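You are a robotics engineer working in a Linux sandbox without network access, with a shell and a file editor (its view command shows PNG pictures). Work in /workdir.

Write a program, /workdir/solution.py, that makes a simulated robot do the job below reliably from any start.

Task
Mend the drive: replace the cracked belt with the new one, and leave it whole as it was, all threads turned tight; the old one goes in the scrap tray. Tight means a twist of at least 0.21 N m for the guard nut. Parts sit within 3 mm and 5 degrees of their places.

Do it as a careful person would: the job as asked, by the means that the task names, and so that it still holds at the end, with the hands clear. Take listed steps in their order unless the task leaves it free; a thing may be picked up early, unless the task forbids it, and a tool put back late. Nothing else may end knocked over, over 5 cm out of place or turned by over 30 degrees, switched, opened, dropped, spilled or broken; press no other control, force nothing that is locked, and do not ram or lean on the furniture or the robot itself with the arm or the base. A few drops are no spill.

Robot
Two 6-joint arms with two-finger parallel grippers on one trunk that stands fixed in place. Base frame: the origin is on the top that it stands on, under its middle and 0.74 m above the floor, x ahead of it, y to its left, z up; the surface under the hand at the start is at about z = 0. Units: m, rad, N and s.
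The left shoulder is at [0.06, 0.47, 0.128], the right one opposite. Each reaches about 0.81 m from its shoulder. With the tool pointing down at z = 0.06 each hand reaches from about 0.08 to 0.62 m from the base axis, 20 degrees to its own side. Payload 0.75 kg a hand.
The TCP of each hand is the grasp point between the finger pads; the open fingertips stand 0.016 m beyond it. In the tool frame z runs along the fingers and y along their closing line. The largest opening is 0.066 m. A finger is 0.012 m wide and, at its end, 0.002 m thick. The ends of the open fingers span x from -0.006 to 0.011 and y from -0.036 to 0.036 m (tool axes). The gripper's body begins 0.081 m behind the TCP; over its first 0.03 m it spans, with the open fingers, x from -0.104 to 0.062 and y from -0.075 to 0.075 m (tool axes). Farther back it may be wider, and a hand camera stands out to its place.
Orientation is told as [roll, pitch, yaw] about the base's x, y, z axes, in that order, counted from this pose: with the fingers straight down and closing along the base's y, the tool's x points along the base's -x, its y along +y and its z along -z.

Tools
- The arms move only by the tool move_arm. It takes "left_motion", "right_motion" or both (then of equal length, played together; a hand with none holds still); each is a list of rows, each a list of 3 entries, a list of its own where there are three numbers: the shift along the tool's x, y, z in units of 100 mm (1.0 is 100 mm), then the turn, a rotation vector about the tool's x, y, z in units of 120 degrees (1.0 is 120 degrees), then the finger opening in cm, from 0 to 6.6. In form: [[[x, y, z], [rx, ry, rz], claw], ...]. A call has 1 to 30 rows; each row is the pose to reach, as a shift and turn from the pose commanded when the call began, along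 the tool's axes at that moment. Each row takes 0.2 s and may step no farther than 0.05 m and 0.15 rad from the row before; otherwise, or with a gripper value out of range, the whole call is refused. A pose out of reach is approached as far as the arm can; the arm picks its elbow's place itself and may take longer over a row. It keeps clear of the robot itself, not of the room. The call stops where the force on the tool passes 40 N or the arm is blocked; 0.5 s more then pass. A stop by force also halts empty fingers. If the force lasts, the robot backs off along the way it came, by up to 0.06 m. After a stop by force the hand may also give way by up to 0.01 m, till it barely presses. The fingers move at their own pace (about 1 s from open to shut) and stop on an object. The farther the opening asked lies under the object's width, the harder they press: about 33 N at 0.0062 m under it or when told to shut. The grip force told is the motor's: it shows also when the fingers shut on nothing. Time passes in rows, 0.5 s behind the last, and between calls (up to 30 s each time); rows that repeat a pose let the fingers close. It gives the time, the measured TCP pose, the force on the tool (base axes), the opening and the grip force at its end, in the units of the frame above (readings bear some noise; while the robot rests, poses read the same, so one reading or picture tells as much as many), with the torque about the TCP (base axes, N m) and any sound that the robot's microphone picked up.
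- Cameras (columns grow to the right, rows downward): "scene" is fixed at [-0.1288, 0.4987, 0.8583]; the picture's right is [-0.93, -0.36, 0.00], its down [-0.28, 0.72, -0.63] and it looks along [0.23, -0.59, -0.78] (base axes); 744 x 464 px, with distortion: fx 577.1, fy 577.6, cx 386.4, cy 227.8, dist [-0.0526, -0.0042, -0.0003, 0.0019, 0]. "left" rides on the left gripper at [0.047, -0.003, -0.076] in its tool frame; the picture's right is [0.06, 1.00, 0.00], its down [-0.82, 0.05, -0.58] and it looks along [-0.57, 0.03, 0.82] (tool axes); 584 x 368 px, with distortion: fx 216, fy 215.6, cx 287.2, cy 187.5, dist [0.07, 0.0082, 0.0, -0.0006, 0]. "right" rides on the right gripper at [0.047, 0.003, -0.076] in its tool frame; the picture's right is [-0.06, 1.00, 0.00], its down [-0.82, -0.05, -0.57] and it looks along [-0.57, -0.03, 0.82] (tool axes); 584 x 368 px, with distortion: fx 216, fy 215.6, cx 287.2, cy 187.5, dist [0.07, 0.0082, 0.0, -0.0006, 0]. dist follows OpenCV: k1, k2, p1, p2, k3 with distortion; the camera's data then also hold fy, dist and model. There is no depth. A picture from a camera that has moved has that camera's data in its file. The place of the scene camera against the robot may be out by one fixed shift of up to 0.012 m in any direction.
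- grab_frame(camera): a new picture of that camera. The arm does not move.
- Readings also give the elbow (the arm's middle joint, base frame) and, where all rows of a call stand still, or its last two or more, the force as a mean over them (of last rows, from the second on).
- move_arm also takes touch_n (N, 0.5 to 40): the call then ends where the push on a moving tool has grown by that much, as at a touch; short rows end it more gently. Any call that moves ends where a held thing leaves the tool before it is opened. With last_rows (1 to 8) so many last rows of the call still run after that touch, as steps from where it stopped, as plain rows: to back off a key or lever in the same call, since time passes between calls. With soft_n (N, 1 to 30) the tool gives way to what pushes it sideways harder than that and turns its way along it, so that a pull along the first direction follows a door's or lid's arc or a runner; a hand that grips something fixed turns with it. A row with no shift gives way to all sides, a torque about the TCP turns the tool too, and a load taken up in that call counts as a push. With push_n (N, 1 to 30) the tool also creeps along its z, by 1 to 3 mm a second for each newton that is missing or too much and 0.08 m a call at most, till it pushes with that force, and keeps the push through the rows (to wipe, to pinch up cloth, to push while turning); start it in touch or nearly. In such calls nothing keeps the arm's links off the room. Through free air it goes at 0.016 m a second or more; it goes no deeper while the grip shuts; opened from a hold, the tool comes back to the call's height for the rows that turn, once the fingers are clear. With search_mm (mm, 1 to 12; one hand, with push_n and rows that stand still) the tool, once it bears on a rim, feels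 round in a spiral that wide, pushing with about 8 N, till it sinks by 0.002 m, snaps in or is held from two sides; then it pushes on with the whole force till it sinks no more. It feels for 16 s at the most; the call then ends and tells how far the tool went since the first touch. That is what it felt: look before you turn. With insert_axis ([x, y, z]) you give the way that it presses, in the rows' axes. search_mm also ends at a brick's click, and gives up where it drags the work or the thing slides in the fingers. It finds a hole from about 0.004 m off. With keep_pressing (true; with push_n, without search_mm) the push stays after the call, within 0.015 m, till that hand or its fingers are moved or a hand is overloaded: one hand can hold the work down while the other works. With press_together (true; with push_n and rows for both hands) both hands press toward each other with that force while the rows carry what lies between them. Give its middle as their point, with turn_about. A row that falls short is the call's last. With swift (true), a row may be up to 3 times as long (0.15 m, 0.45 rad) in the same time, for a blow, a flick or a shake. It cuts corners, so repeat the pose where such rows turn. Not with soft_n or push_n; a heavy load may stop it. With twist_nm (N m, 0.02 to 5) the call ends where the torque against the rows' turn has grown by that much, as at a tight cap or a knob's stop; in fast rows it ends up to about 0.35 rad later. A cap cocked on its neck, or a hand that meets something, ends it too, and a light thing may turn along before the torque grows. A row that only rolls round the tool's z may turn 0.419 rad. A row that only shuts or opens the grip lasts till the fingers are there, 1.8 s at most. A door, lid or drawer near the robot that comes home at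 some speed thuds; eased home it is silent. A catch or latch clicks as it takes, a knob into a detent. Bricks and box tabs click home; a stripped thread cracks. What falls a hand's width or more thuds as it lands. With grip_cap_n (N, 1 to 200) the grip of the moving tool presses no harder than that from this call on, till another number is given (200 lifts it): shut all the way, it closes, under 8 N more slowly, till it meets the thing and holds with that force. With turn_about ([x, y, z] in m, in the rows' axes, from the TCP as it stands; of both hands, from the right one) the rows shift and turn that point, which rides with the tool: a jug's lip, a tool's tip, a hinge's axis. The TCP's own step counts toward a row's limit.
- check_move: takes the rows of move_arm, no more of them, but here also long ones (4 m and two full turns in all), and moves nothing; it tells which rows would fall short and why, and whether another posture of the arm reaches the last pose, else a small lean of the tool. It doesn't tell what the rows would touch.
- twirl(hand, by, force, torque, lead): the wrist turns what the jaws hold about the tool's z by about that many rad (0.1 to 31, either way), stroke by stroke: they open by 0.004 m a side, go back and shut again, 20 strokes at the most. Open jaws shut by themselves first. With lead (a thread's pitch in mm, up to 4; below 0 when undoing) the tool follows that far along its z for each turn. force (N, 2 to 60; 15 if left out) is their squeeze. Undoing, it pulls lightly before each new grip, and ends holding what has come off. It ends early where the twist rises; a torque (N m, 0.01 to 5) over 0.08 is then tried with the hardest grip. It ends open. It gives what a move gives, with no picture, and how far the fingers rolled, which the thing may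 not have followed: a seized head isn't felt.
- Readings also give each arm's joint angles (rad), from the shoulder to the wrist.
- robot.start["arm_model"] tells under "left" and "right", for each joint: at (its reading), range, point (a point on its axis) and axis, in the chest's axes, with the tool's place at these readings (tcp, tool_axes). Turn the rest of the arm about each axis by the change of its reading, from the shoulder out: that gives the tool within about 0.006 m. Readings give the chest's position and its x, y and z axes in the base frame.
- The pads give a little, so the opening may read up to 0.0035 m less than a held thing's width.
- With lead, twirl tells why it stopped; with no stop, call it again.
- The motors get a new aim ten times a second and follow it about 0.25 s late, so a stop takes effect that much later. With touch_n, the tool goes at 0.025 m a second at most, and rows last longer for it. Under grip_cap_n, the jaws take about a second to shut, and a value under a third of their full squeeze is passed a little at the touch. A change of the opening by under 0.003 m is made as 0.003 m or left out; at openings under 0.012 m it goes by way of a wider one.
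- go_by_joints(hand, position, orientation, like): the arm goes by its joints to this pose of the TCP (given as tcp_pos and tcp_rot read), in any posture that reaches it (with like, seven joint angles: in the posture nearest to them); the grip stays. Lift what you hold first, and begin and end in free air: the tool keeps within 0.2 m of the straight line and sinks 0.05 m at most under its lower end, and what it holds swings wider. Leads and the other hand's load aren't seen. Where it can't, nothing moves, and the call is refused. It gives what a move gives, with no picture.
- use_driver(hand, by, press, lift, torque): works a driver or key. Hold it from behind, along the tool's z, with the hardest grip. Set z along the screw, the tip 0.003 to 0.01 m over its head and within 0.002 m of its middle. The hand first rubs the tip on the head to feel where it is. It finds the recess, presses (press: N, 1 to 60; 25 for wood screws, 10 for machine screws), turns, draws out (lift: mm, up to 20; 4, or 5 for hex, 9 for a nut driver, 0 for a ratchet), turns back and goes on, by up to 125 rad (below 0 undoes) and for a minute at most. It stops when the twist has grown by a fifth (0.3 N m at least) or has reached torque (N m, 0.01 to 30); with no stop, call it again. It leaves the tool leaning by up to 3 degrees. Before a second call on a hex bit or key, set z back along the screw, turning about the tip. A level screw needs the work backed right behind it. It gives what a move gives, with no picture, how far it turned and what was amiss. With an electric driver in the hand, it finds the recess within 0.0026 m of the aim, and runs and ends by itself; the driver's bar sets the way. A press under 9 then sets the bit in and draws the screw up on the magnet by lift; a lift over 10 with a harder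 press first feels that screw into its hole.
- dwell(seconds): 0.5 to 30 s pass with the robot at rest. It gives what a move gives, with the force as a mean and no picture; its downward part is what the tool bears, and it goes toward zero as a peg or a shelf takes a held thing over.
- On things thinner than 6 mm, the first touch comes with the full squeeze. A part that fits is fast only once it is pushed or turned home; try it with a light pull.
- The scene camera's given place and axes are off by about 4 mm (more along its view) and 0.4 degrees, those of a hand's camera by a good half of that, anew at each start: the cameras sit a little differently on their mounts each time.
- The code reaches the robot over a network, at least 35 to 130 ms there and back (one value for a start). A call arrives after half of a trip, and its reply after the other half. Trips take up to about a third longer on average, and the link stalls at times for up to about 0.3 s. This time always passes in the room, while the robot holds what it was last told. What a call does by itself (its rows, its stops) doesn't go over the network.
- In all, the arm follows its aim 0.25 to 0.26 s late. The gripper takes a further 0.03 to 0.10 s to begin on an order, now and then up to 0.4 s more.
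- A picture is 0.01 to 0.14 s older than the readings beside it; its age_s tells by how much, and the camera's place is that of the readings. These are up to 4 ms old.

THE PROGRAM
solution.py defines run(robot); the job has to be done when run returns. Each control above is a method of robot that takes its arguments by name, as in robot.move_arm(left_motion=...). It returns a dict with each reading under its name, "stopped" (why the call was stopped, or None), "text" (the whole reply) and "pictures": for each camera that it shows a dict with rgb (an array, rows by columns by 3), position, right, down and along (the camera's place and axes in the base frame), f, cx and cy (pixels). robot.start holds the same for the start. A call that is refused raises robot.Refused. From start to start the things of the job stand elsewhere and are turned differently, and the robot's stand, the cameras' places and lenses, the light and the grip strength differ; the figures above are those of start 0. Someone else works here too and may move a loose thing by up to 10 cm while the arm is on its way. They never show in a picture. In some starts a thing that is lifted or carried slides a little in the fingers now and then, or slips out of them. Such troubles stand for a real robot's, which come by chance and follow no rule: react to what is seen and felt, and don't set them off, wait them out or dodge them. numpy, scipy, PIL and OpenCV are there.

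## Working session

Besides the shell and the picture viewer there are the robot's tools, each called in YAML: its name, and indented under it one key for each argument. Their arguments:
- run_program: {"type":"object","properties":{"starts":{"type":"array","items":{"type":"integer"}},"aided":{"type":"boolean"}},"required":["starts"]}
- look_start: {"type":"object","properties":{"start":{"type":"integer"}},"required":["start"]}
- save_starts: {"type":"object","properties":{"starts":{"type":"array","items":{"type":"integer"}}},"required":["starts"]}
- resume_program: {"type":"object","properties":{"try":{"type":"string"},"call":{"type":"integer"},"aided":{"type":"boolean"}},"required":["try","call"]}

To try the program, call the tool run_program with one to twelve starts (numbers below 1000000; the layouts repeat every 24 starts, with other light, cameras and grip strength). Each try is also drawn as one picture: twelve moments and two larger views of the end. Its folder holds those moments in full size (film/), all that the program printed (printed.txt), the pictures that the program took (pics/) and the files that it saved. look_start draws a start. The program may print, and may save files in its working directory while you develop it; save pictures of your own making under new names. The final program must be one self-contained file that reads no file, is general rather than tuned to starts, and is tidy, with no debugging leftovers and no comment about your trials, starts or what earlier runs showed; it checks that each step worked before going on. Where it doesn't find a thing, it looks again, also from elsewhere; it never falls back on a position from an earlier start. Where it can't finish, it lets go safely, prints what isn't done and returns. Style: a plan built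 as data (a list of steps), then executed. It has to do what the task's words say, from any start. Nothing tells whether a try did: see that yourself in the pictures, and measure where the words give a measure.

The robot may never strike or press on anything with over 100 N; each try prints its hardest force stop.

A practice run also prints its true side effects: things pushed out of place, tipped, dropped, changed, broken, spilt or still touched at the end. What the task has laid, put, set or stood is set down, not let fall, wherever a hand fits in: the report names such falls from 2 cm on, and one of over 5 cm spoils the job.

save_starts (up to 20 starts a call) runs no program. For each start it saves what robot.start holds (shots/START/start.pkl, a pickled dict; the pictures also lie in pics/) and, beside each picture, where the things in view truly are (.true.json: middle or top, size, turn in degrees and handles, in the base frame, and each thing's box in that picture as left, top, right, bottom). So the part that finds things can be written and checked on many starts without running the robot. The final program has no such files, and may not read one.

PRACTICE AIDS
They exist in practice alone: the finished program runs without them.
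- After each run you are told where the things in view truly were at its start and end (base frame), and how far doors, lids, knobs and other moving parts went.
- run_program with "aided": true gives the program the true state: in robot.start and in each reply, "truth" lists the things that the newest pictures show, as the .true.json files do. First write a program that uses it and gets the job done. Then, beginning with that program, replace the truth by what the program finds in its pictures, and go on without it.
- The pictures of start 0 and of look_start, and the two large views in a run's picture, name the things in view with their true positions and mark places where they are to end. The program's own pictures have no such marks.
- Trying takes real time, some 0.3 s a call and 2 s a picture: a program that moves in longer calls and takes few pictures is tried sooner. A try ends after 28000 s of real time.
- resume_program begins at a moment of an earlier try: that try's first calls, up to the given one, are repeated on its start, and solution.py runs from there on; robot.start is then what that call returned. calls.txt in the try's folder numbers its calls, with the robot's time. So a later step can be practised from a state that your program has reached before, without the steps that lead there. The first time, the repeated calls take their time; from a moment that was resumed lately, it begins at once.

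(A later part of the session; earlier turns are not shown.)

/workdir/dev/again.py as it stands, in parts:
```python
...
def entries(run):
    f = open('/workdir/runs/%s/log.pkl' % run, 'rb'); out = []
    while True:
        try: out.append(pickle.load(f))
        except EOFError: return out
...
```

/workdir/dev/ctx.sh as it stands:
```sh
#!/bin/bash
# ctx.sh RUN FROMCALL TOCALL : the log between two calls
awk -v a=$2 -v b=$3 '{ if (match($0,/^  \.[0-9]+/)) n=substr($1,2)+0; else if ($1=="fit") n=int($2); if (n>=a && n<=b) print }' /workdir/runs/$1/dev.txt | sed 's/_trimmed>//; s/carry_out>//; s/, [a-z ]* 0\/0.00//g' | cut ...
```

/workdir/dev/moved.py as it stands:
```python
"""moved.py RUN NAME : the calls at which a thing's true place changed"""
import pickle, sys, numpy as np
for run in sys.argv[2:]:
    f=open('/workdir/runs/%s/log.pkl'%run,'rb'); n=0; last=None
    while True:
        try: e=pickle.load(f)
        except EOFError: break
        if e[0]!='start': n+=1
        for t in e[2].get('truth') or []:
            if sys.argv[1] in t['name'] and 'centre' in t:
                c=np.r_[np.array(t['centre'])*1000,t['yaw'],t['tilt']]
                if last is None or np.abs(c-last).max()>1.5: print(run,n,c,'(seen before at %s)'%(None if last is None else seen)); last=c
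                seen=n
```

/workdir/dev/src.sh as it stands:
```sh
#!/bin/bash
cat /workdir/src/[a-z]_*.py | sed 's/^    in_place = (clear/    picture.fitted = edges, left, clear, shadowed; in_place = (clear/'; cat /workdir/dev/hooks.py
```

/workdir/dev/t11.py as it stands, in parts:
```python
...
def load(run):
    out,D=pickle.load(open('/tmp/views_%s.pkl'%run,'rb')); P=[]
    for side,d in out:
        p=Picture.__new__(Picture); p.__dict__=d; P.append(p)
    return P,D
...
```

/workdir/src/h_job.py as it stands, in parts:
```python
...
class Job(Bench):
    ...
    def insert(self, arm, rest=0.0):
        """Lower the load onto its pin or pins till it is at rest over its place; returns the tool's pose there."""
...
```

```bash
cd /workdir && dev/ctx.sh 022_start3 470 528 200 | cut -c1-170
```

```text
  .470 855s screw_on>reach_for l rows 3 [118.6 208.9 159.3] F [0.7, 0.8, 2.0] Tz -0.03 gap 44.7 
  .471 857s screw_on>reach_for l rows 6 [118.1 206.8 138.4] F [0.3, 0.3, 2.3] Tz 0.05 gap 44.7 
    trim True [-0.3 -0.2  0.1  0.2 -0.1 -0.1] -> [-0.3 -0.2  0.1  0.2 -0.1 -0.1]
    fit 472.1 l second nut 186/1.00, drive 216/1.00, guard 620/0.95, first nut 84/0.70 BAD
    fit 472.2 l second nut 186/1.00, drive 216/0.98, guard 620/0.96 
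    look 1.00 arm [-0.2  0.1  0.2  0.2  0.1 -0.1] second nut err[-5.  -0.7  2.3] 0.0 tilt 0/0.3 off[-0.5  0.2  9.3 -0.  -0.3  0. ]
  .473 860s spin>roll l rows 7 [118.2 207.3 136.5] F [-0.7, -1.2, 1.7] Tz -0.02 gap 44.7 
  .474 864s spin>roll l rows 15 [118.1 207.2 135.4] F [0.4, 1.4, 2.1] Tz 0.04 gap 28.4 
  .475 868s spin>roll l rows 15 [117.5 207.3 134.7] F [0.0, 0.0, 0.5] Tz 0.04 gap 38.4 
  .476 872s spin>roll l rows 15 [118.2 207.3 133.7] F [2.3, 1.0, 1.2] Tz 0.05 gap 28.7 
  .477 875s spin>roll l rows 15 [117.6 207.5 133. ] F [0.6, -1.6, 1.5] Tz 0.01 gap 37.7 
  .478 879s spin>roll l rows 15 [118.  207.5 132. ] F [0.4, -0.8, 3.2] Tz 0.05 gap 28.9 
  .479 883s spin>roll l rows 15 [117.9 207.6 131.7] F [-0.1, 1.2, 0.8] Tz -0.01 gap 38.0 
  .480 887s spin>roll l rows 15 [118.2 207.2 130.7] F [0.6, 1.1, 5.1] Tz 0.03 gap 28.6 
  .481 891s spin>roll l rows 15 [117.5 207.2 130.2] F [0.4, 0.9, 0.5] Tz 0.0 gap 38.6 
  .482 895s spin>roll l rows 15 [118.3 207.4 129.2] F [1.5, 1.0, 3.7] Tz 0.07 gap 28.8 
  .483 896s spin>roll l rows 1 [117.9 207.4 129.1] F [0.1, -0.5, 1.5] Tz 0.0 gap 37.8 
  .484 899s spin>roll l rows 14 [117.9 207.8 128.8] F [-0.2, -1.7, 2.5] Tz 0.01 gap 44.8 
  .485 906s spin>roll l rows 25 [117.9 207.4 127.7] F [-0.1, -0.8, 3.8] Tz 0.03 gap 28.8 
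  .486 910s spin>roll l rows 15 [117.8 207.4 126.8] F [0.4, -2.0, 1.5] Tz 0.01 gap 37.8 
  .487 915s spin>roll l rows 25 [118.5 205.6 126.1] F [0.2, 0.6, 0.4] Tz -0.17 gap 28.6 !! stopped in row 16 (left hand): the torque grew by the amount asked; the command
  .488 916s spin>roll l rows 1 [118.4 205.5 126.1] F [-0.6, 0.5, -0.8] Tz -0.02 gap 38.6 
  .489 917s tighten>roll l rows 3 [118.5 205.6 126.2] F [0.4, 0.8, -0.5] Tz 0.0 gap 38.6 
  .490 918s tighten>roll l rows 2 [118.8 205.1 126.2] F [0.3, -0.8, 0.7] Tz 0.01 gap 38.6 
  .491 919s tighten>roll l rows 2 [118.1 205.2 126.4] F [-0.9, 0.7, -0.1] Tz 0.02 gap 38.6 
  .492 920s tighten>roll l rows 2 [118.3 205.2 126.4] F [1.3, 0.2, 0.1] Tz -0.01 gap 38.6 
  .493 921s tighten>roll l rows 2 [118.3 205.2 126.3] F [-0.4, 1.4, -1.2] Tz 0.05 gap 38.6 
  .494 922s tighten>set_claw l rows 1 [119.3 205.7 126.3] F [-0.6, 3.0, 3.7] Tz 0.08 gap 28.6 
  .495 923s tighten>roll l rows 2 [119.2 205.6 126.3] F [-0.9, 3.1, -1.4] Tz 0.25 gap 28.6 
  .496 924s tighten>roll l rows 2 [119.2 205.6 126.3] F [0.8, 1.4, 0.0] Tz 0.28 gap 28.6 
  .497 925s tighten>roll l rows 2 [119.1 205.5 126.3] F [-0.9, 2.6, 0.2] Tz 0.39 gap 28.6 
  .498 926s tighten>roll l rows 2 [118.6 205.6 126.2] F [-0.1, -1.6, 1.3] Tz -0.04 gap 38.6 
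  .499 927s screw_on>roll l rows 1 [118.3 205.5 126.3] F [-0.2, 1.5, -1.5] Tz -0.01 gap 44.5 
  .500 928s open_and_rise>set_claw l rows 1 [118.3 205.4 126.3] F [-0.2, 1.0, -0.2] Tz -0.01 gap 44.5 
  .501 930s screw_on>open_and_rise l rows 7 [119.1 204.9 160.4] F [0.4, -0.4, -2.6] Tz 0.03 gap 44.5 
    fit 502.1 l second nut 175/1.00, drive 198/1.00, guard 611/0.99, first nut 82/0.59 BAD
    fit 502.2 l second nut 175/1.00, drive 198/1.00, guard 611/0.99 
    look 1.00 arm [ 0.1 -0.3  0.5  0.1 -0.  -0. ] second nut err[-5.  -0.6  2.2] 0.0 tilt 0/0.3 off[-0.4  0.1  2.2 -0.2 -0.2 -0. ]
!! TROUBLE screw the second nut tight the second nut is not tight
== recover (call 502)
  .503 932s recover>set_claw l rows 1 [119.6 204.7 161.7] F [0.6, 0.5, -2.8] Tz -0.04 gap 54.6 
  .504 935s _recovered>recover l rows 9 [119.4 205.5 195.7] F [0.0, -0.3, -3.1] Tz 0.02 gap 54.6 
  .505 936s recover>relax r rows 2 [ 310.2 -472.1  304.9] F [-1.1, 0.6, -1.8] Tz -0.01 gap 20.2 
  .506 937s recover>set_claw r rows 1 [ 310.2 -472.   305.1] F [-2.3, -0.9, -1.4] Tz 0.02 gap 30.2 
== 13 screw the second nut tight (call 506, 937 s)
  .507 939s reach_for>travel l rows 3 [118.4 207.7 166.8] F [0.8, 0.2, 2.1] Tz -0.02 gap 44.5 
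    fit 508.1 l second nut 172/1.00, drive 191/1.00, guard 570/0.99, first nut 79/0.60 BAD
    fit 508.2 l second nut 172/1.00, drive 191/1.00, guard 570/0.99 
    look 1.00 arm [-0.1 -0.   0.3  0.1  0.  -0.1] second nut err[-5.  -0.7  2.1] 0.0 tilt 0/0.3 off[-0.5  0.2  2.1 -0.2 -0.2  0. ]
  .509 942s screw_on>reach_for l rows 3 [118.5 206.8 151.2] F [0.8, 0.1, 2.7] Tz 0.03 gap 44.5 
  .510 944s screw_on>reach_for l rows 6 [117.7 207.5 131.1] F [0.7, 0.4, 2.8] Tz -0.01 gap 44.5 
    trim True [-0.6  0.4  0.1  0.2  0.1 -0.1] -> [-0.6  0.4  0.1  0.2  0.1 -0.1]
    fit 511.1 l second nut 186/1.00, drive 223/1.00, guard 627/0.93, first nut 60/0.99 
    look 1.00 arm [-0.1 -0.   0.1  0.2  0.1 -0. ] second nut err[-5.  -0.7  2. ] 0.0 tilt 0/0.4 off[-0.5  0.1  2.  -0.3 -0.3  0. ]
  .512 946s spin>roll l rows 7 [117.2 207.9 129.4] F [-0.6, -0.6, 2.4] Tz 0.0 gap 44.5 
  .513 948s spin>roll l rows 25 [118.8 208.1 129.2] F [0.2, 0.7, -0.5] Tz -0.22 gap 28.5 !! stopped in row 3 (left hand): the torque grew by the amount asked; the command
  .514 949s spin>roll l rows 1 [118.8 208.  129.2] F [0.0, -0.6, 0.8] Tz -0.02 gap 38.5 
  .515 950s tighten>roll l rows 5 [118.6 207.9 129.2] F [0.7, 0.3, -1.5] Tz 0.0 gap 38.5 
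  .516 951s tighten>roll l rows 2 [118.8 208.  129.2] F [-0.1, 0.1, 0.1] Tz 0.02 gap 38.5 
  .517 952s tighten>roll l rows 2 [118.9 208.  129.3] F [-0.1, 1.5, -1.2] Tz 0.0 gap 38.5 
  .518 953s tighten>roll l rows 2 [119.  207.9 129.3] F [0.0, 1.9, 0.1] Tz 0.04 gap 38.5 
  .519 954s tighten>roll l rows 2 [118.8 207.9 129.3] F [-0.1, -0.6, -0.8] Tz 0.02 gap 38.5 
  .520 955s tighten>set_claw l rows 1 [117.9 207.5 129.4] F [-0.8, -1.2, 2.3] Tz 0.06 gap 28.4 
  .521 956s tighten>roll l rows 2 [117.9 207.5 129.4] F [-0.7, -1.7, -0.6] Tz 0.29 gap 28.4 
  .522 957s tighten>roll l rows 2 [118.  207.5 129.4] F [-1.0, -2.9, -0.1] Tz 0.39 gap 28.4 
  .523 958s tighten>roll l rows 2 [118.4 207.7 129.4] F [0.8, -0.7, 0.2] Tz 0.02 gap 38.4 
  .524 959s screw_on>roll l rows 1 [118.9 207.8 129.3] F [0.8, -1.1, -0.5] Tz -0.02 gap 45.4 
  .525 960s open_and_rise>set_claw l rows 1 [118.8 207.8 129.3] F [-0.2, -0.1, -1.4] Tz 0.0 gap 45.4 
  .526 962s screw_on>open_and_rise l rows 7 [118.3 207.7 163.1] F [0.0, -0.2, -3.1] Tz 0.01 gap 45.4 
    fit 527.1 l second nut 174/1.00, drive 192/1.00, guard 611/0.99, first nut 81/0.59 BAD
    fit 527.2 l second nut 174/1.00, drive 192/1.00, guard 610/0.99 
    look 1.00 arm [-0.2 -0.1  0.5  0.   0.   0. ] second nut err[-5.1 -0.7  2.1] 0.0 tilt 0/0.3 off[-0.5  0.2  2.1 -0.2 -0.2 -0. ]
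!! TROUBLE screw the second nut tight the second nut is not tight
== recover (call 527)
  .528 964s recover>set_claw l rows 1 [118.  207.5 163.7] F [-0.3, -0.5, -3.3] Tz 0.01 gap 55.4 
```

```bash
cd /workdir && dev/ctx.sh 022_start14 450 603 200 | grep -v "    fit" | awk '{ if ($1 ~ /^\./) { s=""; for(i=1;i<=NF;i++) if ($i=="Tz") tz=$(i+1); split($3,a,">"); printf "%s:%s:%s ", $1, substr(a[1],1,3), tz; if ($0 ~ /!!/) print "  <<" substr($0, index($0,"!!"), 90) } else print "\n" substr($0,1,170) }'
```

```text
.450:ins:-0.07 .451:ins:0.01 .452:ins:0.0 .453:ins:-0.04 .454:ins:0.03 .455:ins:-0.01 .456:ins:0.0 
    look 0.95 arm [-0.2 -0.  -0.1  0.1  0.   0.1] second nut err[-0.   0.5  0.9] 0.0 tilt 0/1.0 off[ 0.1  1.3  7.9 -0.2  0.9  0.1]
.458:scr:-0.03 .459:scr:-0.03 .460:scr:0.03 .461:ope:0.0 .462:scr:0.01 .463:rea:-0.04 
    look 0.97 arm [-0.1  0.8  1.3  0.2  0.2  0.2] second nut err[0.6 1.1 1.3] 0.0 tilt 0/0.3 off[ 0.8  0.7  8.3 -0.2  0.2 -0. ]
.465:scr:-0.02 .466:scr:-0.01 
    trim True [-0.8 -0.2 -1.8 -0.1  0.1  0.1] -> [-0.8 -0.2 -1.8 -0.1  0.1  0.1]

    look 0.97 arm [-0.   0.4 -0.3  0.1  0.1  0. ] second nut err[0.5 1.1 1.4] 0.0 tilt 0/0.1 off[ 0.9  0.8  8.4  0.1  0.1 -0. ]
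.468:spi:0.02 .469:spi:-0.01 .470:spi:-0.02 .471:spi:0.03 .472:spi:-0.06 .473:spi:-0.02 .474:spi:0.01 .475:spi:-0.6   <<!! stopped in row 15 (right hand): the arm was blocked (hand on something outside); the co
.476:spi:-0.32 .477:spi:-0.08 .478:spi:-0.01   <<!! stopped in row 8 (right hand): the torque grew by the amount asked; the commanded pose 
.479:spi:-0.03 .480:tig:-0.04 .481:tig:0.01 .482:tig:-0.01 .483:tig:0.01 .484:tig:0.02 .485:tig:0.0 .486:tig:0.03 .487:tig:0.06 .488:tig:0.08 .489:tig:0.05 .490:tig:0.08 .491:tig:0.0 .492:tig:0.08 .493:tig:0.09 .494:tig:0.04 .495:tig:0.01 .496:tig:0.05 .497:tig:0.03 .498:tig:0.08 .499:tig:0.02 .500:tig:0.04 .501:spi:0.01 .502:spi:-0.01   <<!! stopped in row 4 (right hand): the torque grew by the amount asked; the commanded pose 
.503:spi:-0.02 .504:tig:-0.02 .505:tig:0.03 .506:tig:0.03 .507:tig:0.05 .508:tig:0.02 .509:tig:0.04 .510:tig:0.05 .511:tig:0.04 .512:tig:0.07 .513:tig:0.04 .514:tig:0.04 .515:tig:0.05 .516:tig:0.02 .517:tig:0.04 .518:tig:0.07 .519:tig:0.07 .520:tig:0.06 .521:tig:0.12 .522:tig:0.13 .523:tig:0.13 .524:tig:-0.02 .525:spi:0.0 .526:spi:-0.08   <<!! stopped in row 21 (right hand): the torque grew by the amount asked; the commanded pose
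.527:spi:-0.02 .528:tig:-0.02 .529:tig:0.0 .530:tig:0.01 .531:tig:0.05 .532:tig:-0.02 .533:tig:-0.01 .534:tig:0.04 .535:tig:0.06 .536:tig:0.07 .537:tig:0.06 .538:tig:0.06 .539:tig:0.03 .540:tig:-0.01 .541:tig:0.03 .542:tig:0.04 .543:tig:0.08 .544:tig:0.07 .545:tig:0.03 .546:tig:0.06 .547:tig:0.03 .548:tig:0.01 .549:spi:0.03 .550:spi:-0.03   <<!! stopped in row 7 (right hand): the torque grew by the amount asked; the commanded pose 
.551:spi:-0.05 .552:tig:0.01 .553:tig:-0.03 .554:tig:0.03 .555:tig:0.02 .556:tig:0.02 .557:tig:0.03 .558:tig:0.06 .559:tig:0.01 .560:tig:0.02 .561:tig:0.03 .562:tig:0.02 .563:tig:0.07 .564:tig:0.09 .565:tig:0.04 .566:tig:0.04 .567:tig:0.06 .568:tig:0.03 .569:tig:0.04 .570:tig:0.06 .571:tig:0.04 .572:tig:-0.02 .573:scr:-0.01 .574:ope:-0.04 .575:scr:0.0 
    look 0.97 arm [-0.2  0.4  0.9  0.1  0.1  0.2] second nut err[0.7 1.1 0.9] 0.0 tilt 0/0.5 off[ 0.8  0.6  1.9 -0.4  0.3 -0. ]

!! TROUBLE screw the second nut tight the second nut is not tight

== recover (call 576)
.577:rec:0.0 .578:rec:-0.04 .579:rec:0.01 .580:_re:0.02 
== 13 screw the second nut tight (call 580, 980 s)
.581:rea:-0.02 
    look 1.00 arm [ 0.1  0.2  0.8  0.  -0.   0.1] second nut err[0.7 1.2 0.7] 0.0 tilt 0/0.3 off[ 1.   0.6  1.7 -0.2  0.2  0. ]
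.583:scr:0.0 .584:scr:0.03 .585:tri:-0.03 
    trim True [ 0.   0.2  2.3  0.4  0.3 -0.2] -> [ 0.3 -0.2  1.4  0.3  0.2 -0.2]

    look 0.95 arm [-0.2  0.7 -0.5  0.1  0.1  0.1] second nut err[0.7 1.2 0.8] 0.0 tilt 0/0.0 off[ 0.9  0.6  1.8 -0.   0.   0. ]
.587:spi:0.01 .588:spi:-0.18   <<!! stopped in row 22 (right hand): the torque grew by the amount asked; the commanded pose
.589:spi:-0.01 .590:tig:0.03 .591:tig:0.01 .592:tig:-0.05 .593:tig:0.02 .594:tig:0.05 .595:tig:-0.01 .596:tig:0.25 .597:tig:0.3 .598:tig:0.38 .599:tig:-0.02 .600:scr:-0.01 .601:ope:-0.01 .602:scr:-0.02 
    look 0.91 arm [-0.1  0.3  1.1  0.1  0.1  0.2] second nut err[0.8 1.2 0.6] 0.0 tilt 0/0.3 off[ 0.9  0.5  0.6 -0.1  0.2  0. ]

   cpu 2.3

== 14 take the hands away (call 603, 1011 s)
```

```bash
cd /workdir && dev/ctx.sh 022_start14 467 479 330 | grep -v "    fit"; cat > dev/tz.sh <<'E'
#!/bin/bash
/workdir/dev/ctx.sh $1 $2 $3 200 | grep -v -E "    (fit|trim)" | awk '{ if ($1 ~ /^\./) { for(i=1;i<=NF;i++) if ($i=="Tz") tz=$(i+1); split($3,a,">"); k=substr(a[1],1,3); if (k!=l) printf " %s%s:", k, $1; l=k; printf "%s ", tz; if ($0 ~ /!!/) print "  <<" substr($0, index($0,"!!")+13, 60) } else print "\n" substr($0,1,150) }' | grep -v '^$'
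E
chmod +x dev/tz.sh; echo; dev/tz.sh 022_start18 425 576; echo; dev/tz.sh 022_start10 400 494
```

```text
    look 0.97 arm [-0.   0.4 -0.3  0.1  0.1  0. ] second nut err[0.5 1.1 1.4] 0.0 tilt 0/0.1 off[ 0.9  0.8  8.4  0.1  0.1 -0. ]
  .468 830s spin>roll r rows 7 [182.8  11.8 128.2] F [0.5, -1.3, 1.4] Tz 0.02 gap 44.6 
  .469 834s spin>roll r rows 15 [184.1  11.3 127. ] F [-0.9, 0.1, 7.0] Tz -0.01 gap 28.6 
  .470 838s spin>roll r rows 15 [184.6  11.8 126.6] F [-0.1, 0.7, 1.4] Tz -0.02 gap 38.6 
  .471 841s spin>roll r rows 15 [183.7  12.2 125.1] F [1.2, 2.5, 3.2] Tz 0.03 gap 28.9 
  .472 845s spin>roll r rows 15 [183.9  11.6 124.8] F [0.8, 1.8, 1.9] Tz -0.06 gap 37.8 
  .473 849s spin>roll r rows 15 [183.8  11.8 123.6] F [0.9, 2.8, 7.8] Tz -0.02 gap 28.6 
  .474 853s spin>roll r rows 15 [184.1  11.3 123.1] F [-0.6, -3.3, 0.0] Tz 0.01 gap 38.6 
  .475 856s spin>roll r rows 15 [189.9   8.7 123.1] F [0.3, -1.8, -5.2] Tz -0.6 gap 28.4 !! stopped in row 15 (right hand): the arm was blocked (hand on something outside); the commanded pose is now the measured one
  .476 858s spin>roll r rows 1 [189.2   5.7 123.4] F [-3.4, -9.0, 8.1] Tz -0.32 gap 35.6 
  .477 861s spin>roll r rows 12 [189.4  11.7 123. ] F [1.8, 4.7, 3.2] Tz -0.08 gap 44.6 
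  .478 864s spin>roll r rows 25 [183.5  12.2 122.9] F [1.3, -2.2, 0.6] Tz -0.01 gap 28.9 !! stopped in row 8 (right hand): the torque grew by the amount asked; the commanded pose is now the measured one
  .479 864s spin>roll r rows 1 [183.6  12.3 122.3] F [1.9, 4.1, 2.9] Tz -0.03 gap 37.8 

 ins.425:-0.01 0.05 0.05 0.06 
    look 1.00 arm [ 0.3 -0.1  0.  -0.1 -0.1  0.1] first nut err[0.9 2.9 0.5] 0.0 tilt 0/1.2 off[  0.5   0.    7.5   0.2   1.3 -89.9]
 scr.430:0.02 0.04  ope.432:0.02  scr.433:0.01  rea.434:-0.01 
    look 0.88 arm [-0.2  0.3 -0.2 -0.   0.   0.1] first nut err[0.7 2.4 0.5] 0.0 tilt 0/0.2 off[ 0.2 -0.   7.5 -0.1  0.2  0. ]
 scr.436:-0.01 0.03 
    look 1.00 arm [ 0.1 -0.2 -0.2 -0.1 -0.   0.1] first nut err[0.7 2.5 0.6] 0.0 tilt 0/0.4 off[ 0.3 -0.   7.6 -0.   0.4 -0. ]
 spi.439:0.0 0.06 -0.02 0.03 0.03 0.07 0.02 0.02 -0.01 0.05 0.01 0.0 -0.09   << row 4 (left hand): the torque grew by the amount asked; the
-0.01  tig.453:-0.01 0.01 0.01 0.01 0.02 0.02 0.05 0.02 0.07 0.02 0.02 0.04 0.04 0.05 0.05 0.05 0.07 0.05 0.07 0.04 -0.02  spi.474:0.01 -0.05   << row 6 (left hand): the torque grew by the amount asked; the
0.01  tig.477:-0.02 0.02 0.01 0.03 0.02 0.03 0.04 0.13 0.04 0.07 0.05 0.03 0.08 0.09 0.07 0.04 0.05 0.04 0.07 0.07 0.01  spi.498:-0.01 -0.02   << row 5 (left hand): the torque grew by the amount asked; the
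-0.01  tig.501:0.01 0.01 0.0 0.0 0.03 0.0 0.05 0.02 0.05 0.04 0.04 0.01 0.06 0.04 0.05 0.04 0.03 0.01 0.04 0.04 0.0  spi.522:0.01 -0.09   << row 7 (left hand): the torque grew by the amount asked; the
0.01  tig.525:-0.02 0.0 0.03 0.01 0.01 0.01 0.03 0.02 0.03 0.01 0.05 0.02 0.05 0.0 0.06 0.0 0.05 0.05 0.04 0.04 -0.02  scr.546:0.0  ope.547:-0.01  scr.548:0.03 
    look 0.96 arm [ 0.8 -0.7  0.1 -0.4 -0.3  0.2] first nut err[1.5 1.7 0.9] 0.0 tilt 0/0.2 off[-0.4 -0.8  0.9  0.1 -0.1 -0. ]
!! TROUBLE screw the first nut tight the first nut is not tight
== recover (call 549)
 rec.550:-0.02  _re.551:-0.04  rec.552:0.0 
== 12 screw the first nut tight (call 552, 959 s)
 rea.553:0.03 
    look 0.94 arm [ 0.  -0.   0.  -0.1 -0.1  0.1] first nut err[1.6 1.5 0.8] 0.0 tilt 0/0.1 off[-0.6 -0.9  0.8  0.1 -0.1 -0. ]
 scr.555:-0.01 -0.01  tri.557:0.0 0.04 
    look 0.95 arm [ 0.5 -0.7 -0.1 -0.1 -0.1  0.1] first nut err[1.7 1.5 0.7] 0.0 tilt 0/0.0 off[-0.6 -1.   0.7  0.   0.   0. ]
 spi.560:0.03 -0.16   << row 8 (left hand): the torque grew by the amount asked; the
0.0  tig.563:-0.03 0.0 0.01 0.04 0.01 -0.02 0.23 0.32 0.42 0.02  scr.573:-0.01  ope.574:0.01  scr.575:-0.04 
    look 0.94 arm [-0.3  0.   0.2 -0.2 -0.   0.1] first nut err[1.5 1.5 0.4] 0.0 tilt 0/0.3 off[-0.6 -0.8  0.4  0.3 -0.2 -0. ]
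   cpu 2.5
== 13 screw the second nut tight (call 576, 988 s)

    look 0.95 arm [-0.1 -0.1  0.   0.  -0.   0.1] first nut err[-1.7  2.4 -0.1] 0.0 tilt 0/0.4 off[  0.2  -0.2   6.9   0.4   0.  -89.8]
 scr.401:-0.02  ope.402:-0.02  scr.403:0.02  rea.404:0.03 
    look 0.88 arm [-0.   0.1  0.  -0.1 -0.1  0.3] first nut err[-1.9  2.2  0. ] 0.0 tilt 0/0.1 off[-0.  -0.2  7.  -0.1  0.1  0. ]
 scr.406:-0.01 0.03 
    look 0.97 arm [ 0.1 -0.  -0.2 -0.1  0.   0.2] first nut err[-1.9  2.3  0.3] 0.0 tilt 0/0.2 off[ 0.  -0.2  7.3  0.   0.2  0. ]
 spi.409:-0.02 0.02 0.05 0.07 0.02 0.0 0.0 0.03 0.01 0.04 0.02 -0.04 -0.09   << row 5 (left hand): the torque grew by the amount asked; the
0.0  tig.423:-0.02 0.0 0.0 0.01 0.02 0.02 0.04 0.06 0.06 0.05 0.05 0.04 0.07 0.03 0.07 0.07 0.06 0.05 0.05 0.04 -0.02  spi.444:-0.02 0.0   << row 22 (left hand): the torque grew by the amount asked; th
0.05  tig.447:-0.01 0.0 -0.01 0.04 0.03 0.05 0.03 0.02 0.04 0.05 0.11 0.03 0.02 0.01 0.05 0.04 0.03 0.04 0.03 0.08 -0.05  spi.468:0.0 -0.07   << row 4 (left hand): the torque grew by the amount asked; the
-0.01  tig.471:0.03 0.01 0.0 0.0 0.01 0.01 0.06 0.02 0.06 0.07 0.03 0.05 0.06 0.06 0.09 0.15 0.15 0.24 0.36 -0.01  scr.491:-0.07  ope.492:-0.07  scr.493:0.0 
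    look 0.93 arm [ 0.3 -0.3  0.  -0.2 -0.1  0. ] first nut err[-1.7  1.8 -0.2] 0.0 tilt 0/0.1 off[-0.4 -0.3 -0.2  0.  -0.1  0. ]
   cpu 9.5
== 13 screw the second nut tight (call 494, 826 s)
```

```bash
cd /workdir && cat > /tmp/j.py <<'E'
import sys; sys.path.insert(0,'/workdir/dev')
from again import *
L=entries(sys.argv[1]); side=sys.argv[4]
print(L[0][2]['arm_model'][side]['range'])
for n in range(int(sys.argv[2]),int(sys.argv[3])):
    k,kw,r=L[n]
    print(n,k,r['clock'],r[side+'_joint angles'],r[side+'_tcp_rot'],r[side+'_torque'], np.round(kw.get(side+'_motion',[[[0],[0]]])[-1][1],2), np.round(kw.get(side+'_motion',[[[0],[0]]])[-1][0],4))
print(L[475][2]['text'])
E
python3 /tmp/j.py 022_start14 466 480 right; grep -l "blocked" runs/02[12]_*/dev.txt; grep -h "blocked" runs/02[12]_*/dev.txt | cut -c1-200
```

```text
[[-3.05433, 3.05433], [-1.81514, 1.22173], [0.0, 0.0], [0.03491, 3.10669], [-3.05433, 3.05433], [-1.8326, 2.19911], [-3.05433, 3.05433]]
466 move_arm 827.8 [1.347, 0.529, 0.0, 1.129, -0.068, 1.506, -0.248] [-0.059, 0.037, 1.599] [-0.13, 0.01, -0.01] [-0. -0. -0.] [-0.002   0.0025  0.199 ]
runs/022_start14/dev.txt
  .475 856s spin>roll r rows 15 [189.9   8.7 123.1] F [0.3, -1.8, -5.2] Tz -0.6 gap 28.4 !! stopped in row 15 (right hand): the arm was blocked (hand on something outside); the commanded pose is now tTraceback (most recent call last):
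  File "/tmp/j.py", line 7, in <module>
    print(n,k,r['clock'],r[side+'_joint angles'],r[side+'_tcp_rot'],r[side+'_torque'], np.round(kw.get(side+'_motion',[[[0],[0]]])[-1][1],2), np.round(kw.get(side+'_motion',[[[0],[0]]])[-1][0],4))
              ~^^^^^^^^^
KeyError: 'clock'
```

```bash
cd /workdir && sed -i "s/^    k,kw,r=L\[n\]/    k,kw,r=L[n]\n    if k!='move_arm': continue/" /tmp/j.py && python3 /tmp/j.py 022_start14 466 480 right | cut -c1-260
```

```text
[[-3.05433, 3.05433], [-1.81514, 1.22173], [0.0, 0.0], [0.03491, 3.10669], [-3.05433, 3.05433], [-1.8326, 2.19911], [-3.05433, 3.05433]]
466 move_arm 827.8 [1.347, 0.529, 0.0, 1.129, -0.068, 1.506, -0.248] [-0.059, 0.037, 1.599] [-0.13, 0.01, -0.01] [-0. -0. -0.] [-0.002   0.0025  0.199 ]
468 move_arm 830.0 [1.347, 0.534, 0.0, 1.133, -0.065, 1.503, -2.89] [0.07, -0.01, -2.04] [-0.05, 0.0, 0.02] [ 0.    0.   -1.27] [0. 0. 0.]
469 move_arm 833.8 [1.344, 0.539, 0.0, 1.129, -0.061, 1.51, 2.883] [0.05, -0.051, -1.536] [-0.16, 0.31, -0.01] [0.   0.   2.77] [0.     0.     0.0115]
470 move_arm 837.6 [1.344, 0.539, 0.0, 1.129, -0.065, 1.506, -2.89] [0.072, -0.016, -2.046] [-0.09, 0.02, -0.02] [ 0.    0.   -2.77] [0. 0. 0.]
471 move_arm 841.4 [1.344, 0.539, 0.0, 1.133, -0.061, 1.499, 2.882] [0.052, -0.046, -1.534] [-0.1, 0.3, 0.03] [0.   0.   2.77] [0.     0.     0.0115]
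472 move_arm 845.2 [1.344, 0.541, 0.0, 1.133, -0.063, 1.501, -2.889] [0.07, -0.017, -2.047] [-0.1, 0.02, -0.06] [ 0.    0.   -2.77] [0. 0. 0.]
473 move_arm 849.0 [1.344, 0.541, 0.0, 1.136, -0.063, 1.497, 2.882] [0.051, -0.049, -1.534] [-0.15, 0.26, -0.02] [0.   0.   2.77] [0.     0.     0.0115]
474 move_arm 852.7 [1.344, 0.541, 0.0, 1.136, -0.065, 1.499, -2.887] [0.071, -0.019, -2.047] [0.0, 0.0, 0.01] [ 0.    0.   -2.77] [0. 0. 0.]
475 move_arm 856.5 [1.332, 0.538, 0.0, 1.143, -0.066, 1.497, 1.765] [-0.024, -0.073, -0.426] [0.0, 0.01, -0.6] [0.   0.   2.77] [0.     0.     0.0115]
476 move_arm 857.7 [1.332, 0.534, 0.0, 1.148, -0.066, 1.506, 1.669] [-0.04, -0.072, -0.33] [0.1, -0.02, -0.32] [0. 0. 0.] [0. 0. 0.]
477 move_arm 860.7 [1.335, 0.539, 0.0, 1.14, -0.066, 1.487, -2.909] [0.07, -0.01, -2.034] [0.4, -0.01, -0.08] [ 0.    0.   -2.18] [0. 0. 0.]
478 move_arm 863.6 [1.344, 0.539, 0.0, 1.141, -0.059, 1.491, -1.761] [0.04, 0.052, 3.11] [0.12, -0.07, -0.01] [0.   0.   2.77] [0.     0.     0.0115]
479 move_arm 864.5 [1.344, 0.539, 0.0, 1.143, -0.061, 1.487, -1.77] [0.038, 0.052, 3.119] [-0.11, 0.03, -0.03] [0. 0. 0.] [0. 0. 0.]
clock: 856.5
left_tcp_pos: [0.3101, 0.471, 0.3058]
left_tcp_rot: [-0.005, 0.002, -0.017]
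left_wrist_force: [-0.2, 1.1, 0.4]
left_torque: [0.01, 0.03, 0.0]
left_finger_gap: 0.02
left_gripper_force: 0.0
left_joint angles: [-0.007, -0.328, 0.0, 1.649, 0.005, 1.824, -0.024]
left_elbow: [0.02, 0.4701, 0.431]
right_tcp_pos: [0.1899, 0.0087, 0.1231]
right_tcp_rot: [-0.024, -0.073, -0.426]
right_wrist_force: [0.3, -1.8, -5.2]
right_torque: [0.0, 0.01, -0.6]
right_finger_gap: 0.0284
right_gripper_force: 33.1
right_joint angles: [1.332, 0.538, 0.0, 1.143, -0.066, 1.497, 1.765]
right_elbow: [0.1082, -0.2711, 0.3549]
right joints allow a turn about the tool's z of: [1.396, -4.712]
chest position: [-0.0, -0.0, 0.128]
chest axes: [[1.0, 0.0, 0.0], [0.0, 1.0, 0.0], [0.0, 0.0, 1.0]]
stops so far: 1
stopped in row 15 (right hand): the arm was blocked (hand on something outside); the commanded pose is now the measured one
```

```bash
cd /workdir && sed -i '$d' /tmp/j.py && python3 /tmp/j.py 022_start14 525 528 right | cut -c1-200;  python3 /tmp/j.py 022_start14 587 590 right | cut -c1-200; ls runs/022_start14/film runs/022_start14 | head -40 | tr '\n' ' '; python3 dev/moved.py "guard nut" 022_start14 | tail -12;  python3 dev/moved.py "belt guard" 022_start14 | tail -4
```

```text
[[-3.05433, 3.05433], [-1.81514, 1.22173], [0.0, 0.0], [0.03491, 3.10669], [-3.05433, 3.05433], [-1.8326, 2.19911], [-3.05433, 3.05433]]
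525 move_arm 914.7 [1.342, 0.538, 0.0, 1.141, -0.058, 1.487, -2.889] [0.061, -0.011, -2.049] [0.02, -0.02, 0.0] [ 0.   0.  -1.7] [0. 0. 0.]
526 move_arm 920.9 [1.342, 0.539, 0.0, 1.141, -0.054, 1.489, 1.682] [-0.023, -0.058, -0.335] [-0.12, 0.0, -0.08] [0.   0.   2.77] [0.     0.     0.0115]
527 move_arm 921.8 [1.342, 0.539, 0.0, 1.143, -0.054, 1.485, 1.674] [-0.021, -0.058, -0.326] [-0.11, 0.04, -0.02] [0. 0. 0.] [0. 0. 0.]
[[-3.05433, 3.05433], [-1.81514, 1.22173], [0.0, 0.0], [0.03491, 3.10669], [-3.05433, 3.05433], [-1.8326, 2.19911], [-3.05433, 3.05433]]
587 move_arm 989.9 [1.344, 0.531, 0.0, 1.147, -0.065, 1.485, -2.885] [0.068, -0.003, -2.049] [0.13, 0.02, 0.01] [ 0.    0.   -1.27] [0. 0. 0.]
588 move_arm 995.1 [1.344, 0.534, 0.0, 1.147, -0.061, 1.485, 1.744] [-0.012, -0.065, -0.394] [0.16, -0.15, -0.18] [0.   0.   2.77] [0.     0.     0.0115]
589 move_arm 996.1 [1.344, 0.534, 0.0, 1.148, -0.061, 1.48, 1.723] [-0.012, -0.063, -0.374] [-0.07, 0.05, -0.01] [0. 0. 0.] [0. 0. 0.]
runs/022_start14: calls.txt dev.txt film film.png fit0025_1.jpg fit0156_1.jpg log.pkl pics printed.txt solution.py state00.pkl state01.pkl state01t.pkl state02.pkl state02t.pkl state03.pkl state03t.pkl state04.pkl state05.pkl state05t.pkl state06.pkl state06t.pkl state07.pkl state07t.pkl state08.pkl state08t.pkl state09.pkl state09t.pkl state10.pkl state10t.pkl state11.pkl state11t.pkl state12.pkl state12t.pkl state13.pkl state13t.pkl state14.pkl  runs/022_start14/film: 022_start14 601 [ 180. -212.  117. -166.    0.] (seen before at 600)
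022_start14 601 [180.  12. 117. -87.   0.] (seen before at 601)
022_start14 602 [ 180. -212.  117. -166.    0.] (seen before at 601)
022_start14 602 [180.  12. 117. -87.   0.] (seen before at 602)
022_start14 603 [ 180. -212.  117. -166.    0.] (seen before at 602)
022_start14 603 [180.  12. 117. -87.   0.] (seen before at 603)
022_start14 604 [ 180. -212.  117. -166.    0.] (seen before at 603)
022_start14 604 [180.  12. 117. -87.   0.] (seen before at 604)
022_start14 605 [ 180. -212.  117. -166.    0.] (seen before at 604)
022_start14 605 [180.  12. 117. -87.   0.] (seen before at 605)
022_start14 606 [ 180. -212.  117. -166.    0.] (seen before at 605)
022_start14 606 [180.  12. 117. -87.   0.] (seen before at 606)
022_start14 343 [ 179. -100.  117.   90.    0.] (seen before at 342)
022_start14 344 [ 179. -100.  113.   90.    0.] (seen before at 343)
022_start14 345 [ 179. -100.  110.   90.    0.] (seen before at 344)
022_start14 393 [ 181. -100.  110.   90.    0.] (seen before at 392)
```

```bash
cd /workdir && cat > /tmp/k.py <<'E'
import pickle,sys,glob,numpy as np
for d in sorted(glob.glob('/workdir/runs/02[12]_start*')):
    f=open(d+'/log.pkl','rb'); L=[]
    while True:
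        try: e=pickle.load(f); e[2].pop('pictures',None); L.append(e)
        except EOFError: break
    out=[]
    for n,(k,kw,r) in enumerate(L):
        if k=='move_arm' and r['stopped'] and ('twist_nm' in kw or 'blocked' in r['text']):
            s='left' if 'left_motion' in kw else 'right'
            tz=[L[m][2][s+'_torque'][2] for m in range(n+8,min(n+11,len(L))) if L[m][0]=='move_arm']
            out.append('%s%.2f%s'%('B' if 'blocked' in r['text'] else '',r[s+'_joint angles'][6],'*' if tz and max(tz)>0.2 else ''))
    print(d[-11:],' '.join(out))
E
python3 /tmp/k.py; dev/ctx.sh 022_start14 586 590 200 | cut -c1-150;  dev/ctx.sh 022_start14 525 527 200 | cut -c1-150
```

```text
/021_start1 
021_start11 2.65 1.36 1.07 2.78*
021_start12 0.06* -2.07 -1.16 -2.06 -1.36
021_start13 0.26* -2.86 -2.20 -2.77*
021_start15 2.63 1.47
/021_start2 
/021_start3 
/021_start4 0.34* -1.58 -2.36*
/021_start5 -0.40* -0.58*
/021_start6 -2.85* -1.87 -2.02*
/021_start7 
/021_start9 2.27 1.41* -0.25*
/022_start1 -0.28* -0.32*
022_start10 2.24 -1.73 2.57 -0.28*
022_start14 -0.92 -2.79* B1.76 -1.76 -2.75 1.68 -1.88 1.74*
022_start15 -0.29* -0.24*
022_start16 0.41* -0.08 -1.49 -1.57
022_start17 0.35* -2.85 0.61 -2.37 -1.72*
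022_start18 2.50 1.88 2.40 1.81 1.66* -0.34*
/022_start2 0.32* 0.53*
/022_start3 -1.34* -0.29* 2.86* 2.86* 2.86* 2.85*
/022_start7 0.45* 0.22*
/022_start8 -0.76* -0.34*
/022_start9 -0.63* -0.38*
    fit 586.1 r second nut 186/0.95, guard 267/1.00 
    look 0.95 arm [-0.2  0.7 -0.5  0.1  0.1  0.1] second nut err[0.7 1.2 0.8] 0.0 tilt 0/0.0 off[ 0.9  0.6  1.8 -0.   0.   0. ]
  .587 990s spin>roll r rows 7 [184.4  11.7 125.7] F [-1.6, -4.3, -0.5] Tz 0.01 gap 44.6 
  .588 995s spin>roll r rows 25 [183.8  12.1 124.3] F [0.2, -0.4, -1.0] Tz -0.18 gap 28.9 !! stopped in row 22 (right hand): the torque grew by the am
  .589 996s spin>roll r rows 1 [184.   12.3 123.5] F [0.1, 3.5, 1.7] Tz -0.01 gap 37.8 
  .590 998s tighten>roll r rows 7 [184.   11.1 123.7] F [-0.6, -0.3, 0.4] Tz 0.03 gap 37.8 
  .525 915s spin>roll r rows 9 [184.6  12.6 123.2] F [0.4, 0.8, 0.0] Tz 0.0 gap 45.1 
  .526 921s spin>roll r rows 25 [183.4  12.2 122.8] F [0.9, 3.6, 7.5] Tz -0.08 gap 28.9 !! stopped in row 21 (right hand): the torque grew by the amou
  .527 922s spin>roll r rows 1 [183.5  12.4 122.1] F [1.0, 4.7, 1.8] Tz -0.02 gap 37.8 
```

```bash
cd /workdir && dev/ctx.sh 022_start10 194 250 175 | grep -v "    fit"; python3 dev/moved.py "new belt" 022_start10 | head -5
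```

```text
    look 0.99 arm [-0.  0.  0.  0.  0. -0.] cracked belt err[-2.3  1.1  0. ] 0.0 tilt 1/0.5 off[ 0.5  0.3 38.5 -0.  -0.5 -0.2]
== 07t taken (call 194)
  .195 433s set_down>travel r rows 15 [ 202.1 -242.7   81.8] F [2.6, 3.4, 0.1] Tz 0.06 gap 2.2 
    look 1.00 arm [0. 0. 0. 0. 0. 0.] cracked belt err[0.9 1.8 3.4] 0.0 tilt 1/1.6
    look 0.96 arm [ 0.5 -0.6 -0.4 -0.1 -0.  -0.1] scrap tray err[ 0.8  0.2 -0.5] 0.2 tilt 0/0.0
  .198 436s scrap>set_down r rows 8 [ 202.2 -241.4   36.8] F [0.7, 0.0, 2.4] Tz 0.01 gap 2.2 
  .199 437s set_down>sink r rows 3 [ 201.1 -242.7   31.9] F [-1.3, -0.6, 1.1] Tz 0.0 gap 2.2 
  .200 438s set_down>sink r rows 3 [ 202.5 -242.    30.2] F [0.0, -0.9, 2.8] Tz 0.07 gap 2.2 
  .201 439s set_down>sink r rows 3 [ 202.3 -241.7   29. ] F [-1.0, -3.0, 10.7] Tz 0.1 gap 2.2 
  .202 440s let_go>relax r rows 2 [ 202.3 -241.7   29. ] F [1.0, 0.7, 7.0] Tz 0.04 gap 2.2 
  .203 441s let_go>relax r rows 2 [ 202.3 -241.7   29. ] F [-0.4, 3.0, 2.0] Tz -0.03 gap 2.2 
  .204 442s open_and_rise>set_claw r rows 1 [ 203.7 -242.9   29.1] F [2.1, 1.5, 4.3] Tz 0.1 gap 19.8 
  .205 444s let_go>open_and_rise r rows 7 [ 200.6 -243.1   60.9] F [0.3, 0.2, -3.6] Tz -0.01 gap 20.1 
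    look 0.97 arm [ 0.1  0.5 -1.6 -0.3 -0.3  0. ] cracked belt err[ 1.2  0.8 -0.5] -0.0 tilt 0/0.0
   cpu 4.6
== 08 fit the new belt (call 206, 444 s)
  .207 448s reach_for>travel r rows 8 [  61.4 -290.1   54.4] F [0.8, 4.1, 0.4] Tz 0.02 gap 20.1 
    look 0.99 arm [ 0.3 -0.5 -2.  -0.1 -0.1  0.3] new belt err[-0.   0.3 -0.5] 0.0 tilt 0/0.0
  .209 450s take>reach_for r rows 3 [  61.6 -289.6   41.8] F [1.0, -0.5, 3.0] Tz -0.03 gap 20.1 
  .210 450s take>reach_for r rows 6 [  61.5 -289.5   37.5] F [-0.1, -1.5, 4.2] Tz -0.03 gap 20.1 !! right hand out of reach, approached as far as the arm can: row 2 (row 2: th
  .211 451s trim r rows 2 [  61.5 -289.6   37.3] F [0.0, -0.3, 4.4] Tz 0.01 gap 20.1 !! right hand out of reach, approached as far as the arm can: row 1 (row 1: the arm would 
  .212 452s trim r rows 2 [  61.5 -289.8   37.2] F [0.3, -1.4, 2.5] Tz -0.04 gap 20.1 !! right hand out of reach, approached as far as the arm can: row 1 (row 1: the arm would
  .213 453s trim r rows 2 [  61.5 -289.9   37. ] F [0.1, -1.0, 3.2] Tz -0.02 gap 20.1 !! right hand out of reach, approached as far as the arm can: row 1 (row 1: the arm would
  .214 454s trim r rows 2 [  61.4 -290.1   37.1] F [0.3, -1.3, 3.7] Tz -0.01 gap 20.1 !! right hand out of reach, approached as far as the arm can: row 1 (row 1: the arm would
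  .215 454s trim r rows 2 [  61.4 -290.3   36.9] F [-0.1, -0.9, 2.3] Tz -0.05 gap 20.1 !! right hand out of reach, approached as far as the arm can: row 1 (row 1: the arm woul
  .216 455s trim r rows 2 [  61.5 -290.4   36.8] F [-0.5, -1.5, 3.2] Tz -0.06 gap 20.1 !! right hand out of reach, approached as far as the arm can: row 1 (row 1: the arm woul
  .217 456s trim r rows 2 [  61.5 -290.5   36.7] F [0.6, -1.3, 2.4] Tz -0.05 gap 20.1 !! right hand out of reach, approached as far as the arm can: row 1 (row 1: the arm would
  .218 457s trim r rows 2 [  61.5 -290.6   36.6] F [-1.1, -0.6, 2.1] Tz 0.02 gap 20.1 !! right hand out of reach, approached as far as the arm can: row 1 (row 1: the arm would
  .219 457s trim r rows 2 [  61.4 -290.6   36.5] F [0.2, -1.4, 3.1] Tz -0.04 gap 20.1 !! right hand out of reach, approached as far as the arm can: row 1 (row 1: the arm would
  .220 458s trim r rows 2 [  61.4 -290.6   36.5] F [1.0, -1.9, 2.1] Tz -0.05 gap 20.1 !! right hand out of reach, approached as far as the arm can: row 1 (row 1: the arm would
    trim False [ 0.9 -0.7 16.8  0.1 -0.5  0.1] -> [ 0.8 -1.8 15.8 -0.1 -0.5  0.1]
    look 0.99 arm [ 0.2 -1.3 -0.8  0.1 -0.   0.1] new belt err[-0.   0.4 -0.5] 0.2 tilt 0/0.0
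  .222 459s trim r rows 2 [  61.4 -290.8   36.3] F [0.2, -0.8, 1.9] Tz 0.02 gap 20.1 !! right hand out of reach, approached as far as the arm can: row 1 (row 1: the arm would 
  .223 460s trim r rows 2 [  61.4 -290.8   36.3] F [0.0, -1.6, 1.0] Tz -0.04 gap 20.1 !! right hand out of reach, approached as far as the arm can: row 1 (row 1: the arm would
  .224 461s trim r rows 2 [  61.4 -290.9   36.2] F [0.7, -1.4, 2.2] Tz 0.0 gap 20.1 !! right hand out of reach, approached as far as the arm can: row 1 (row 1: the arm would m
  .225 462s trim r rows 2 [  61.4 -290.9   36.1] F [0.7, -0.8, 2.0] Tz -0.01 gap 20.1 !! right hand out of reach, approached as far as the arm can: row 1 (row 1: the arm would
  .226 462s trim r rows 2 [  61.4 -291.    36.1] F [0.0, -1.4, 1.7] Tz -0.01 gap 20.1 !! right hand out of reach, approached as far as the arm can: row 1 (row 1: the arm would
  .227 463s trim r rows 2 [  61.4 -291.    36. ] F [-0.3, -1.1, 1.8] Tz -0.01 gap 20.1 !! right hand out of reach, approached as far as the arm can: row 1 (row 1: the arm woul
  .228 464s trim r rows 2 [  61.4 -291.1   36. ] F [-0.5, -1.8, 1.2] Tz 0.02 gap 20.1 !! right hand out of reach, approached as far as the arm can: row 1 (row 1: the arm would
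  .229 464s trim r rows 2 [  61.6 -291.    36. ] F [0.4, -1.5, 1.9] Tz -0.01 gap 20.1 !! right hand out of reach, approached as far as the arm can: row 1 (row 1: the arm would
  .230 465s trim r rows 2 [  61.6 -291.    36. ] F [-0.1, -1.2, 1.7] Tz -0.01 gap 20.1 !! right hand out of reach, approached as far as the arm can: row 1 (row 1: the arm woul
  .231 466s trim r rows 2 [  61.6 -291.1   35.9] F [0.0, -1.3, 1.4] Tz 0.01 gap 20.1 !! right hand out of reach, approached as far as the arm can: row 1 (row 1: the arm would 
    trim False [ 0.9 -3.2 15.5  0.1 -0.5 -0. ] -> [ 1.1 -3.7 14.9 -0.1 -0.5 -0. ]
    look 1.00 arm [-0.2 -0.3 -0.3  0.1  0.   0.1] new belt err[-0.   0.4 -0.5] 0.2 tilt 0/0.0
  .233 468s pick_up>set_claw r rows 1 [  61.6 -290.6   35.7] F [-1.5, -3.2, 3.3] Tz 0.0 gap 0.0 
  .234 469s open_and_rise>set_claw r rows 1 [  61.8 -290.7   35.5] F [1.4, 1.0, 1.0] Tz 0.0 gap 20.1 
  .235 470s pick_up>open_and_rise r rows 7 [  60.5 -288.7   72.4] F [0.8, 1.8, -3.5] Tz 0.01 gap 20.1 
!! TROUBLE fit the new belt the fingers did not get hold of the new belt
== recover (call 235)
  .236 472s recover>relax l rows 2 [309.2 465.6 309.4] F [-2.0, 0.8, -2.0] Tz -0.01 gap 40.0 
  .237 472s recover>set_claw l rows 1 [308.8 465.8 309.6] F [-1.8, 0.4, -3.6] Tz 0.01 gap 49.9 
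  .238 473s recover>set_claw r rows 1 [  60.4 -288.2   73. ] F [0.2, 0.9, -4.0] Tz -0.05 gap 30.1 
  .239 476s _recovered>recover r rows 9 [  59.2 -285.9  106.6] F [-0.9, 2.8, -3.6] Tz 0.01 gap 30.1 
== 08 fit the new belt (call 239, 476 s)
  .240 479s reach_for>travel r rows 7 [  16.4 -286.    54.7] F [1.0, 0.0, 3.0] Tz -0.02 gap 20.1 
    look 1.00 arm [ 0.3 -0.6 -0.7 -0.1  0.1  0.1] new belt err[-0.1  0.4 -0.5] 0.2 tilt 0/0.0
  .242 481s take>reach_for r rows 3 [  16.  -285.6   40.9] F [-0.2, -0.8, 2.8] Tz -0.02 gap 20.1 
  .243 482s take>reach_for r rows 6 [  16.4 -285.3   20.6] F [1.2, 0.5, 2.2] Tz -0.02 gap 20.1 
    trim True [ 0.4  0.1  0.1  0.3 -0.2 -0.4] -> [ 0.4  0.1  0.1  0.3 -0.2 -0.4]
    look 0.94 arm [ 0.2 -0.8 -0.4  0.1  0.2  0.1] new belt err[-0.2  0.4 -0.5] 0.3 tilt 0/0.0
  .245 484s pick_up>set_claw r rows 1 [  16.3 -285.3   20.3] F [-0.8, -0.5, 6.4] Tz 0.01 gap 2.2 
  .246 486s take>pick_up r rows 11 [  14.3 -285.    60.3] F [0.2, 1.7, -5.2] Tz 0.02 gap 2.2 
    look 1.00 arm [ 0. -0.  0.  0. -0. -0.] new belt err[-0.5  1.3  1.1] 0.2 tilt 0/0.7
== 08t taken (call 247)
  .248 492s fit_belt>travel r rows 17 [ 95.9  80.1 106.9] F [-0.3, 1.5, 2.5] Tz 0.02 gap 2.2 
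    look 1.00 arm [-0.1  0.  -0.   0.   0.   0. ] new belt err[-3.   0.4  0.9] -0.2 tilt 1/1.2 off[ 1.1  3.4 30.4 -0.4 -1.1 -0.5]
  .250 494s fit_belt>line_up r rows 3 [94.6 70.1 96.4] F [1.7, 7.2, 0.0] Tz 0.01 gap 2.2 
022_start10 0 [  48. -264.    8.  -93.    0.] (seen before at None)
022_start10 246 [  48. -264.   47.  -93.    0.] (seen before at 245)
022_start10 248 [124. 102.  93. -90.   1.] (seen before at 247)
022_start10 250 [122.  93.  86. -90.   7.] (seen before at 249)
022_start10 251 [122.  93.  91. -90.   7.] (seen before at 250)
```

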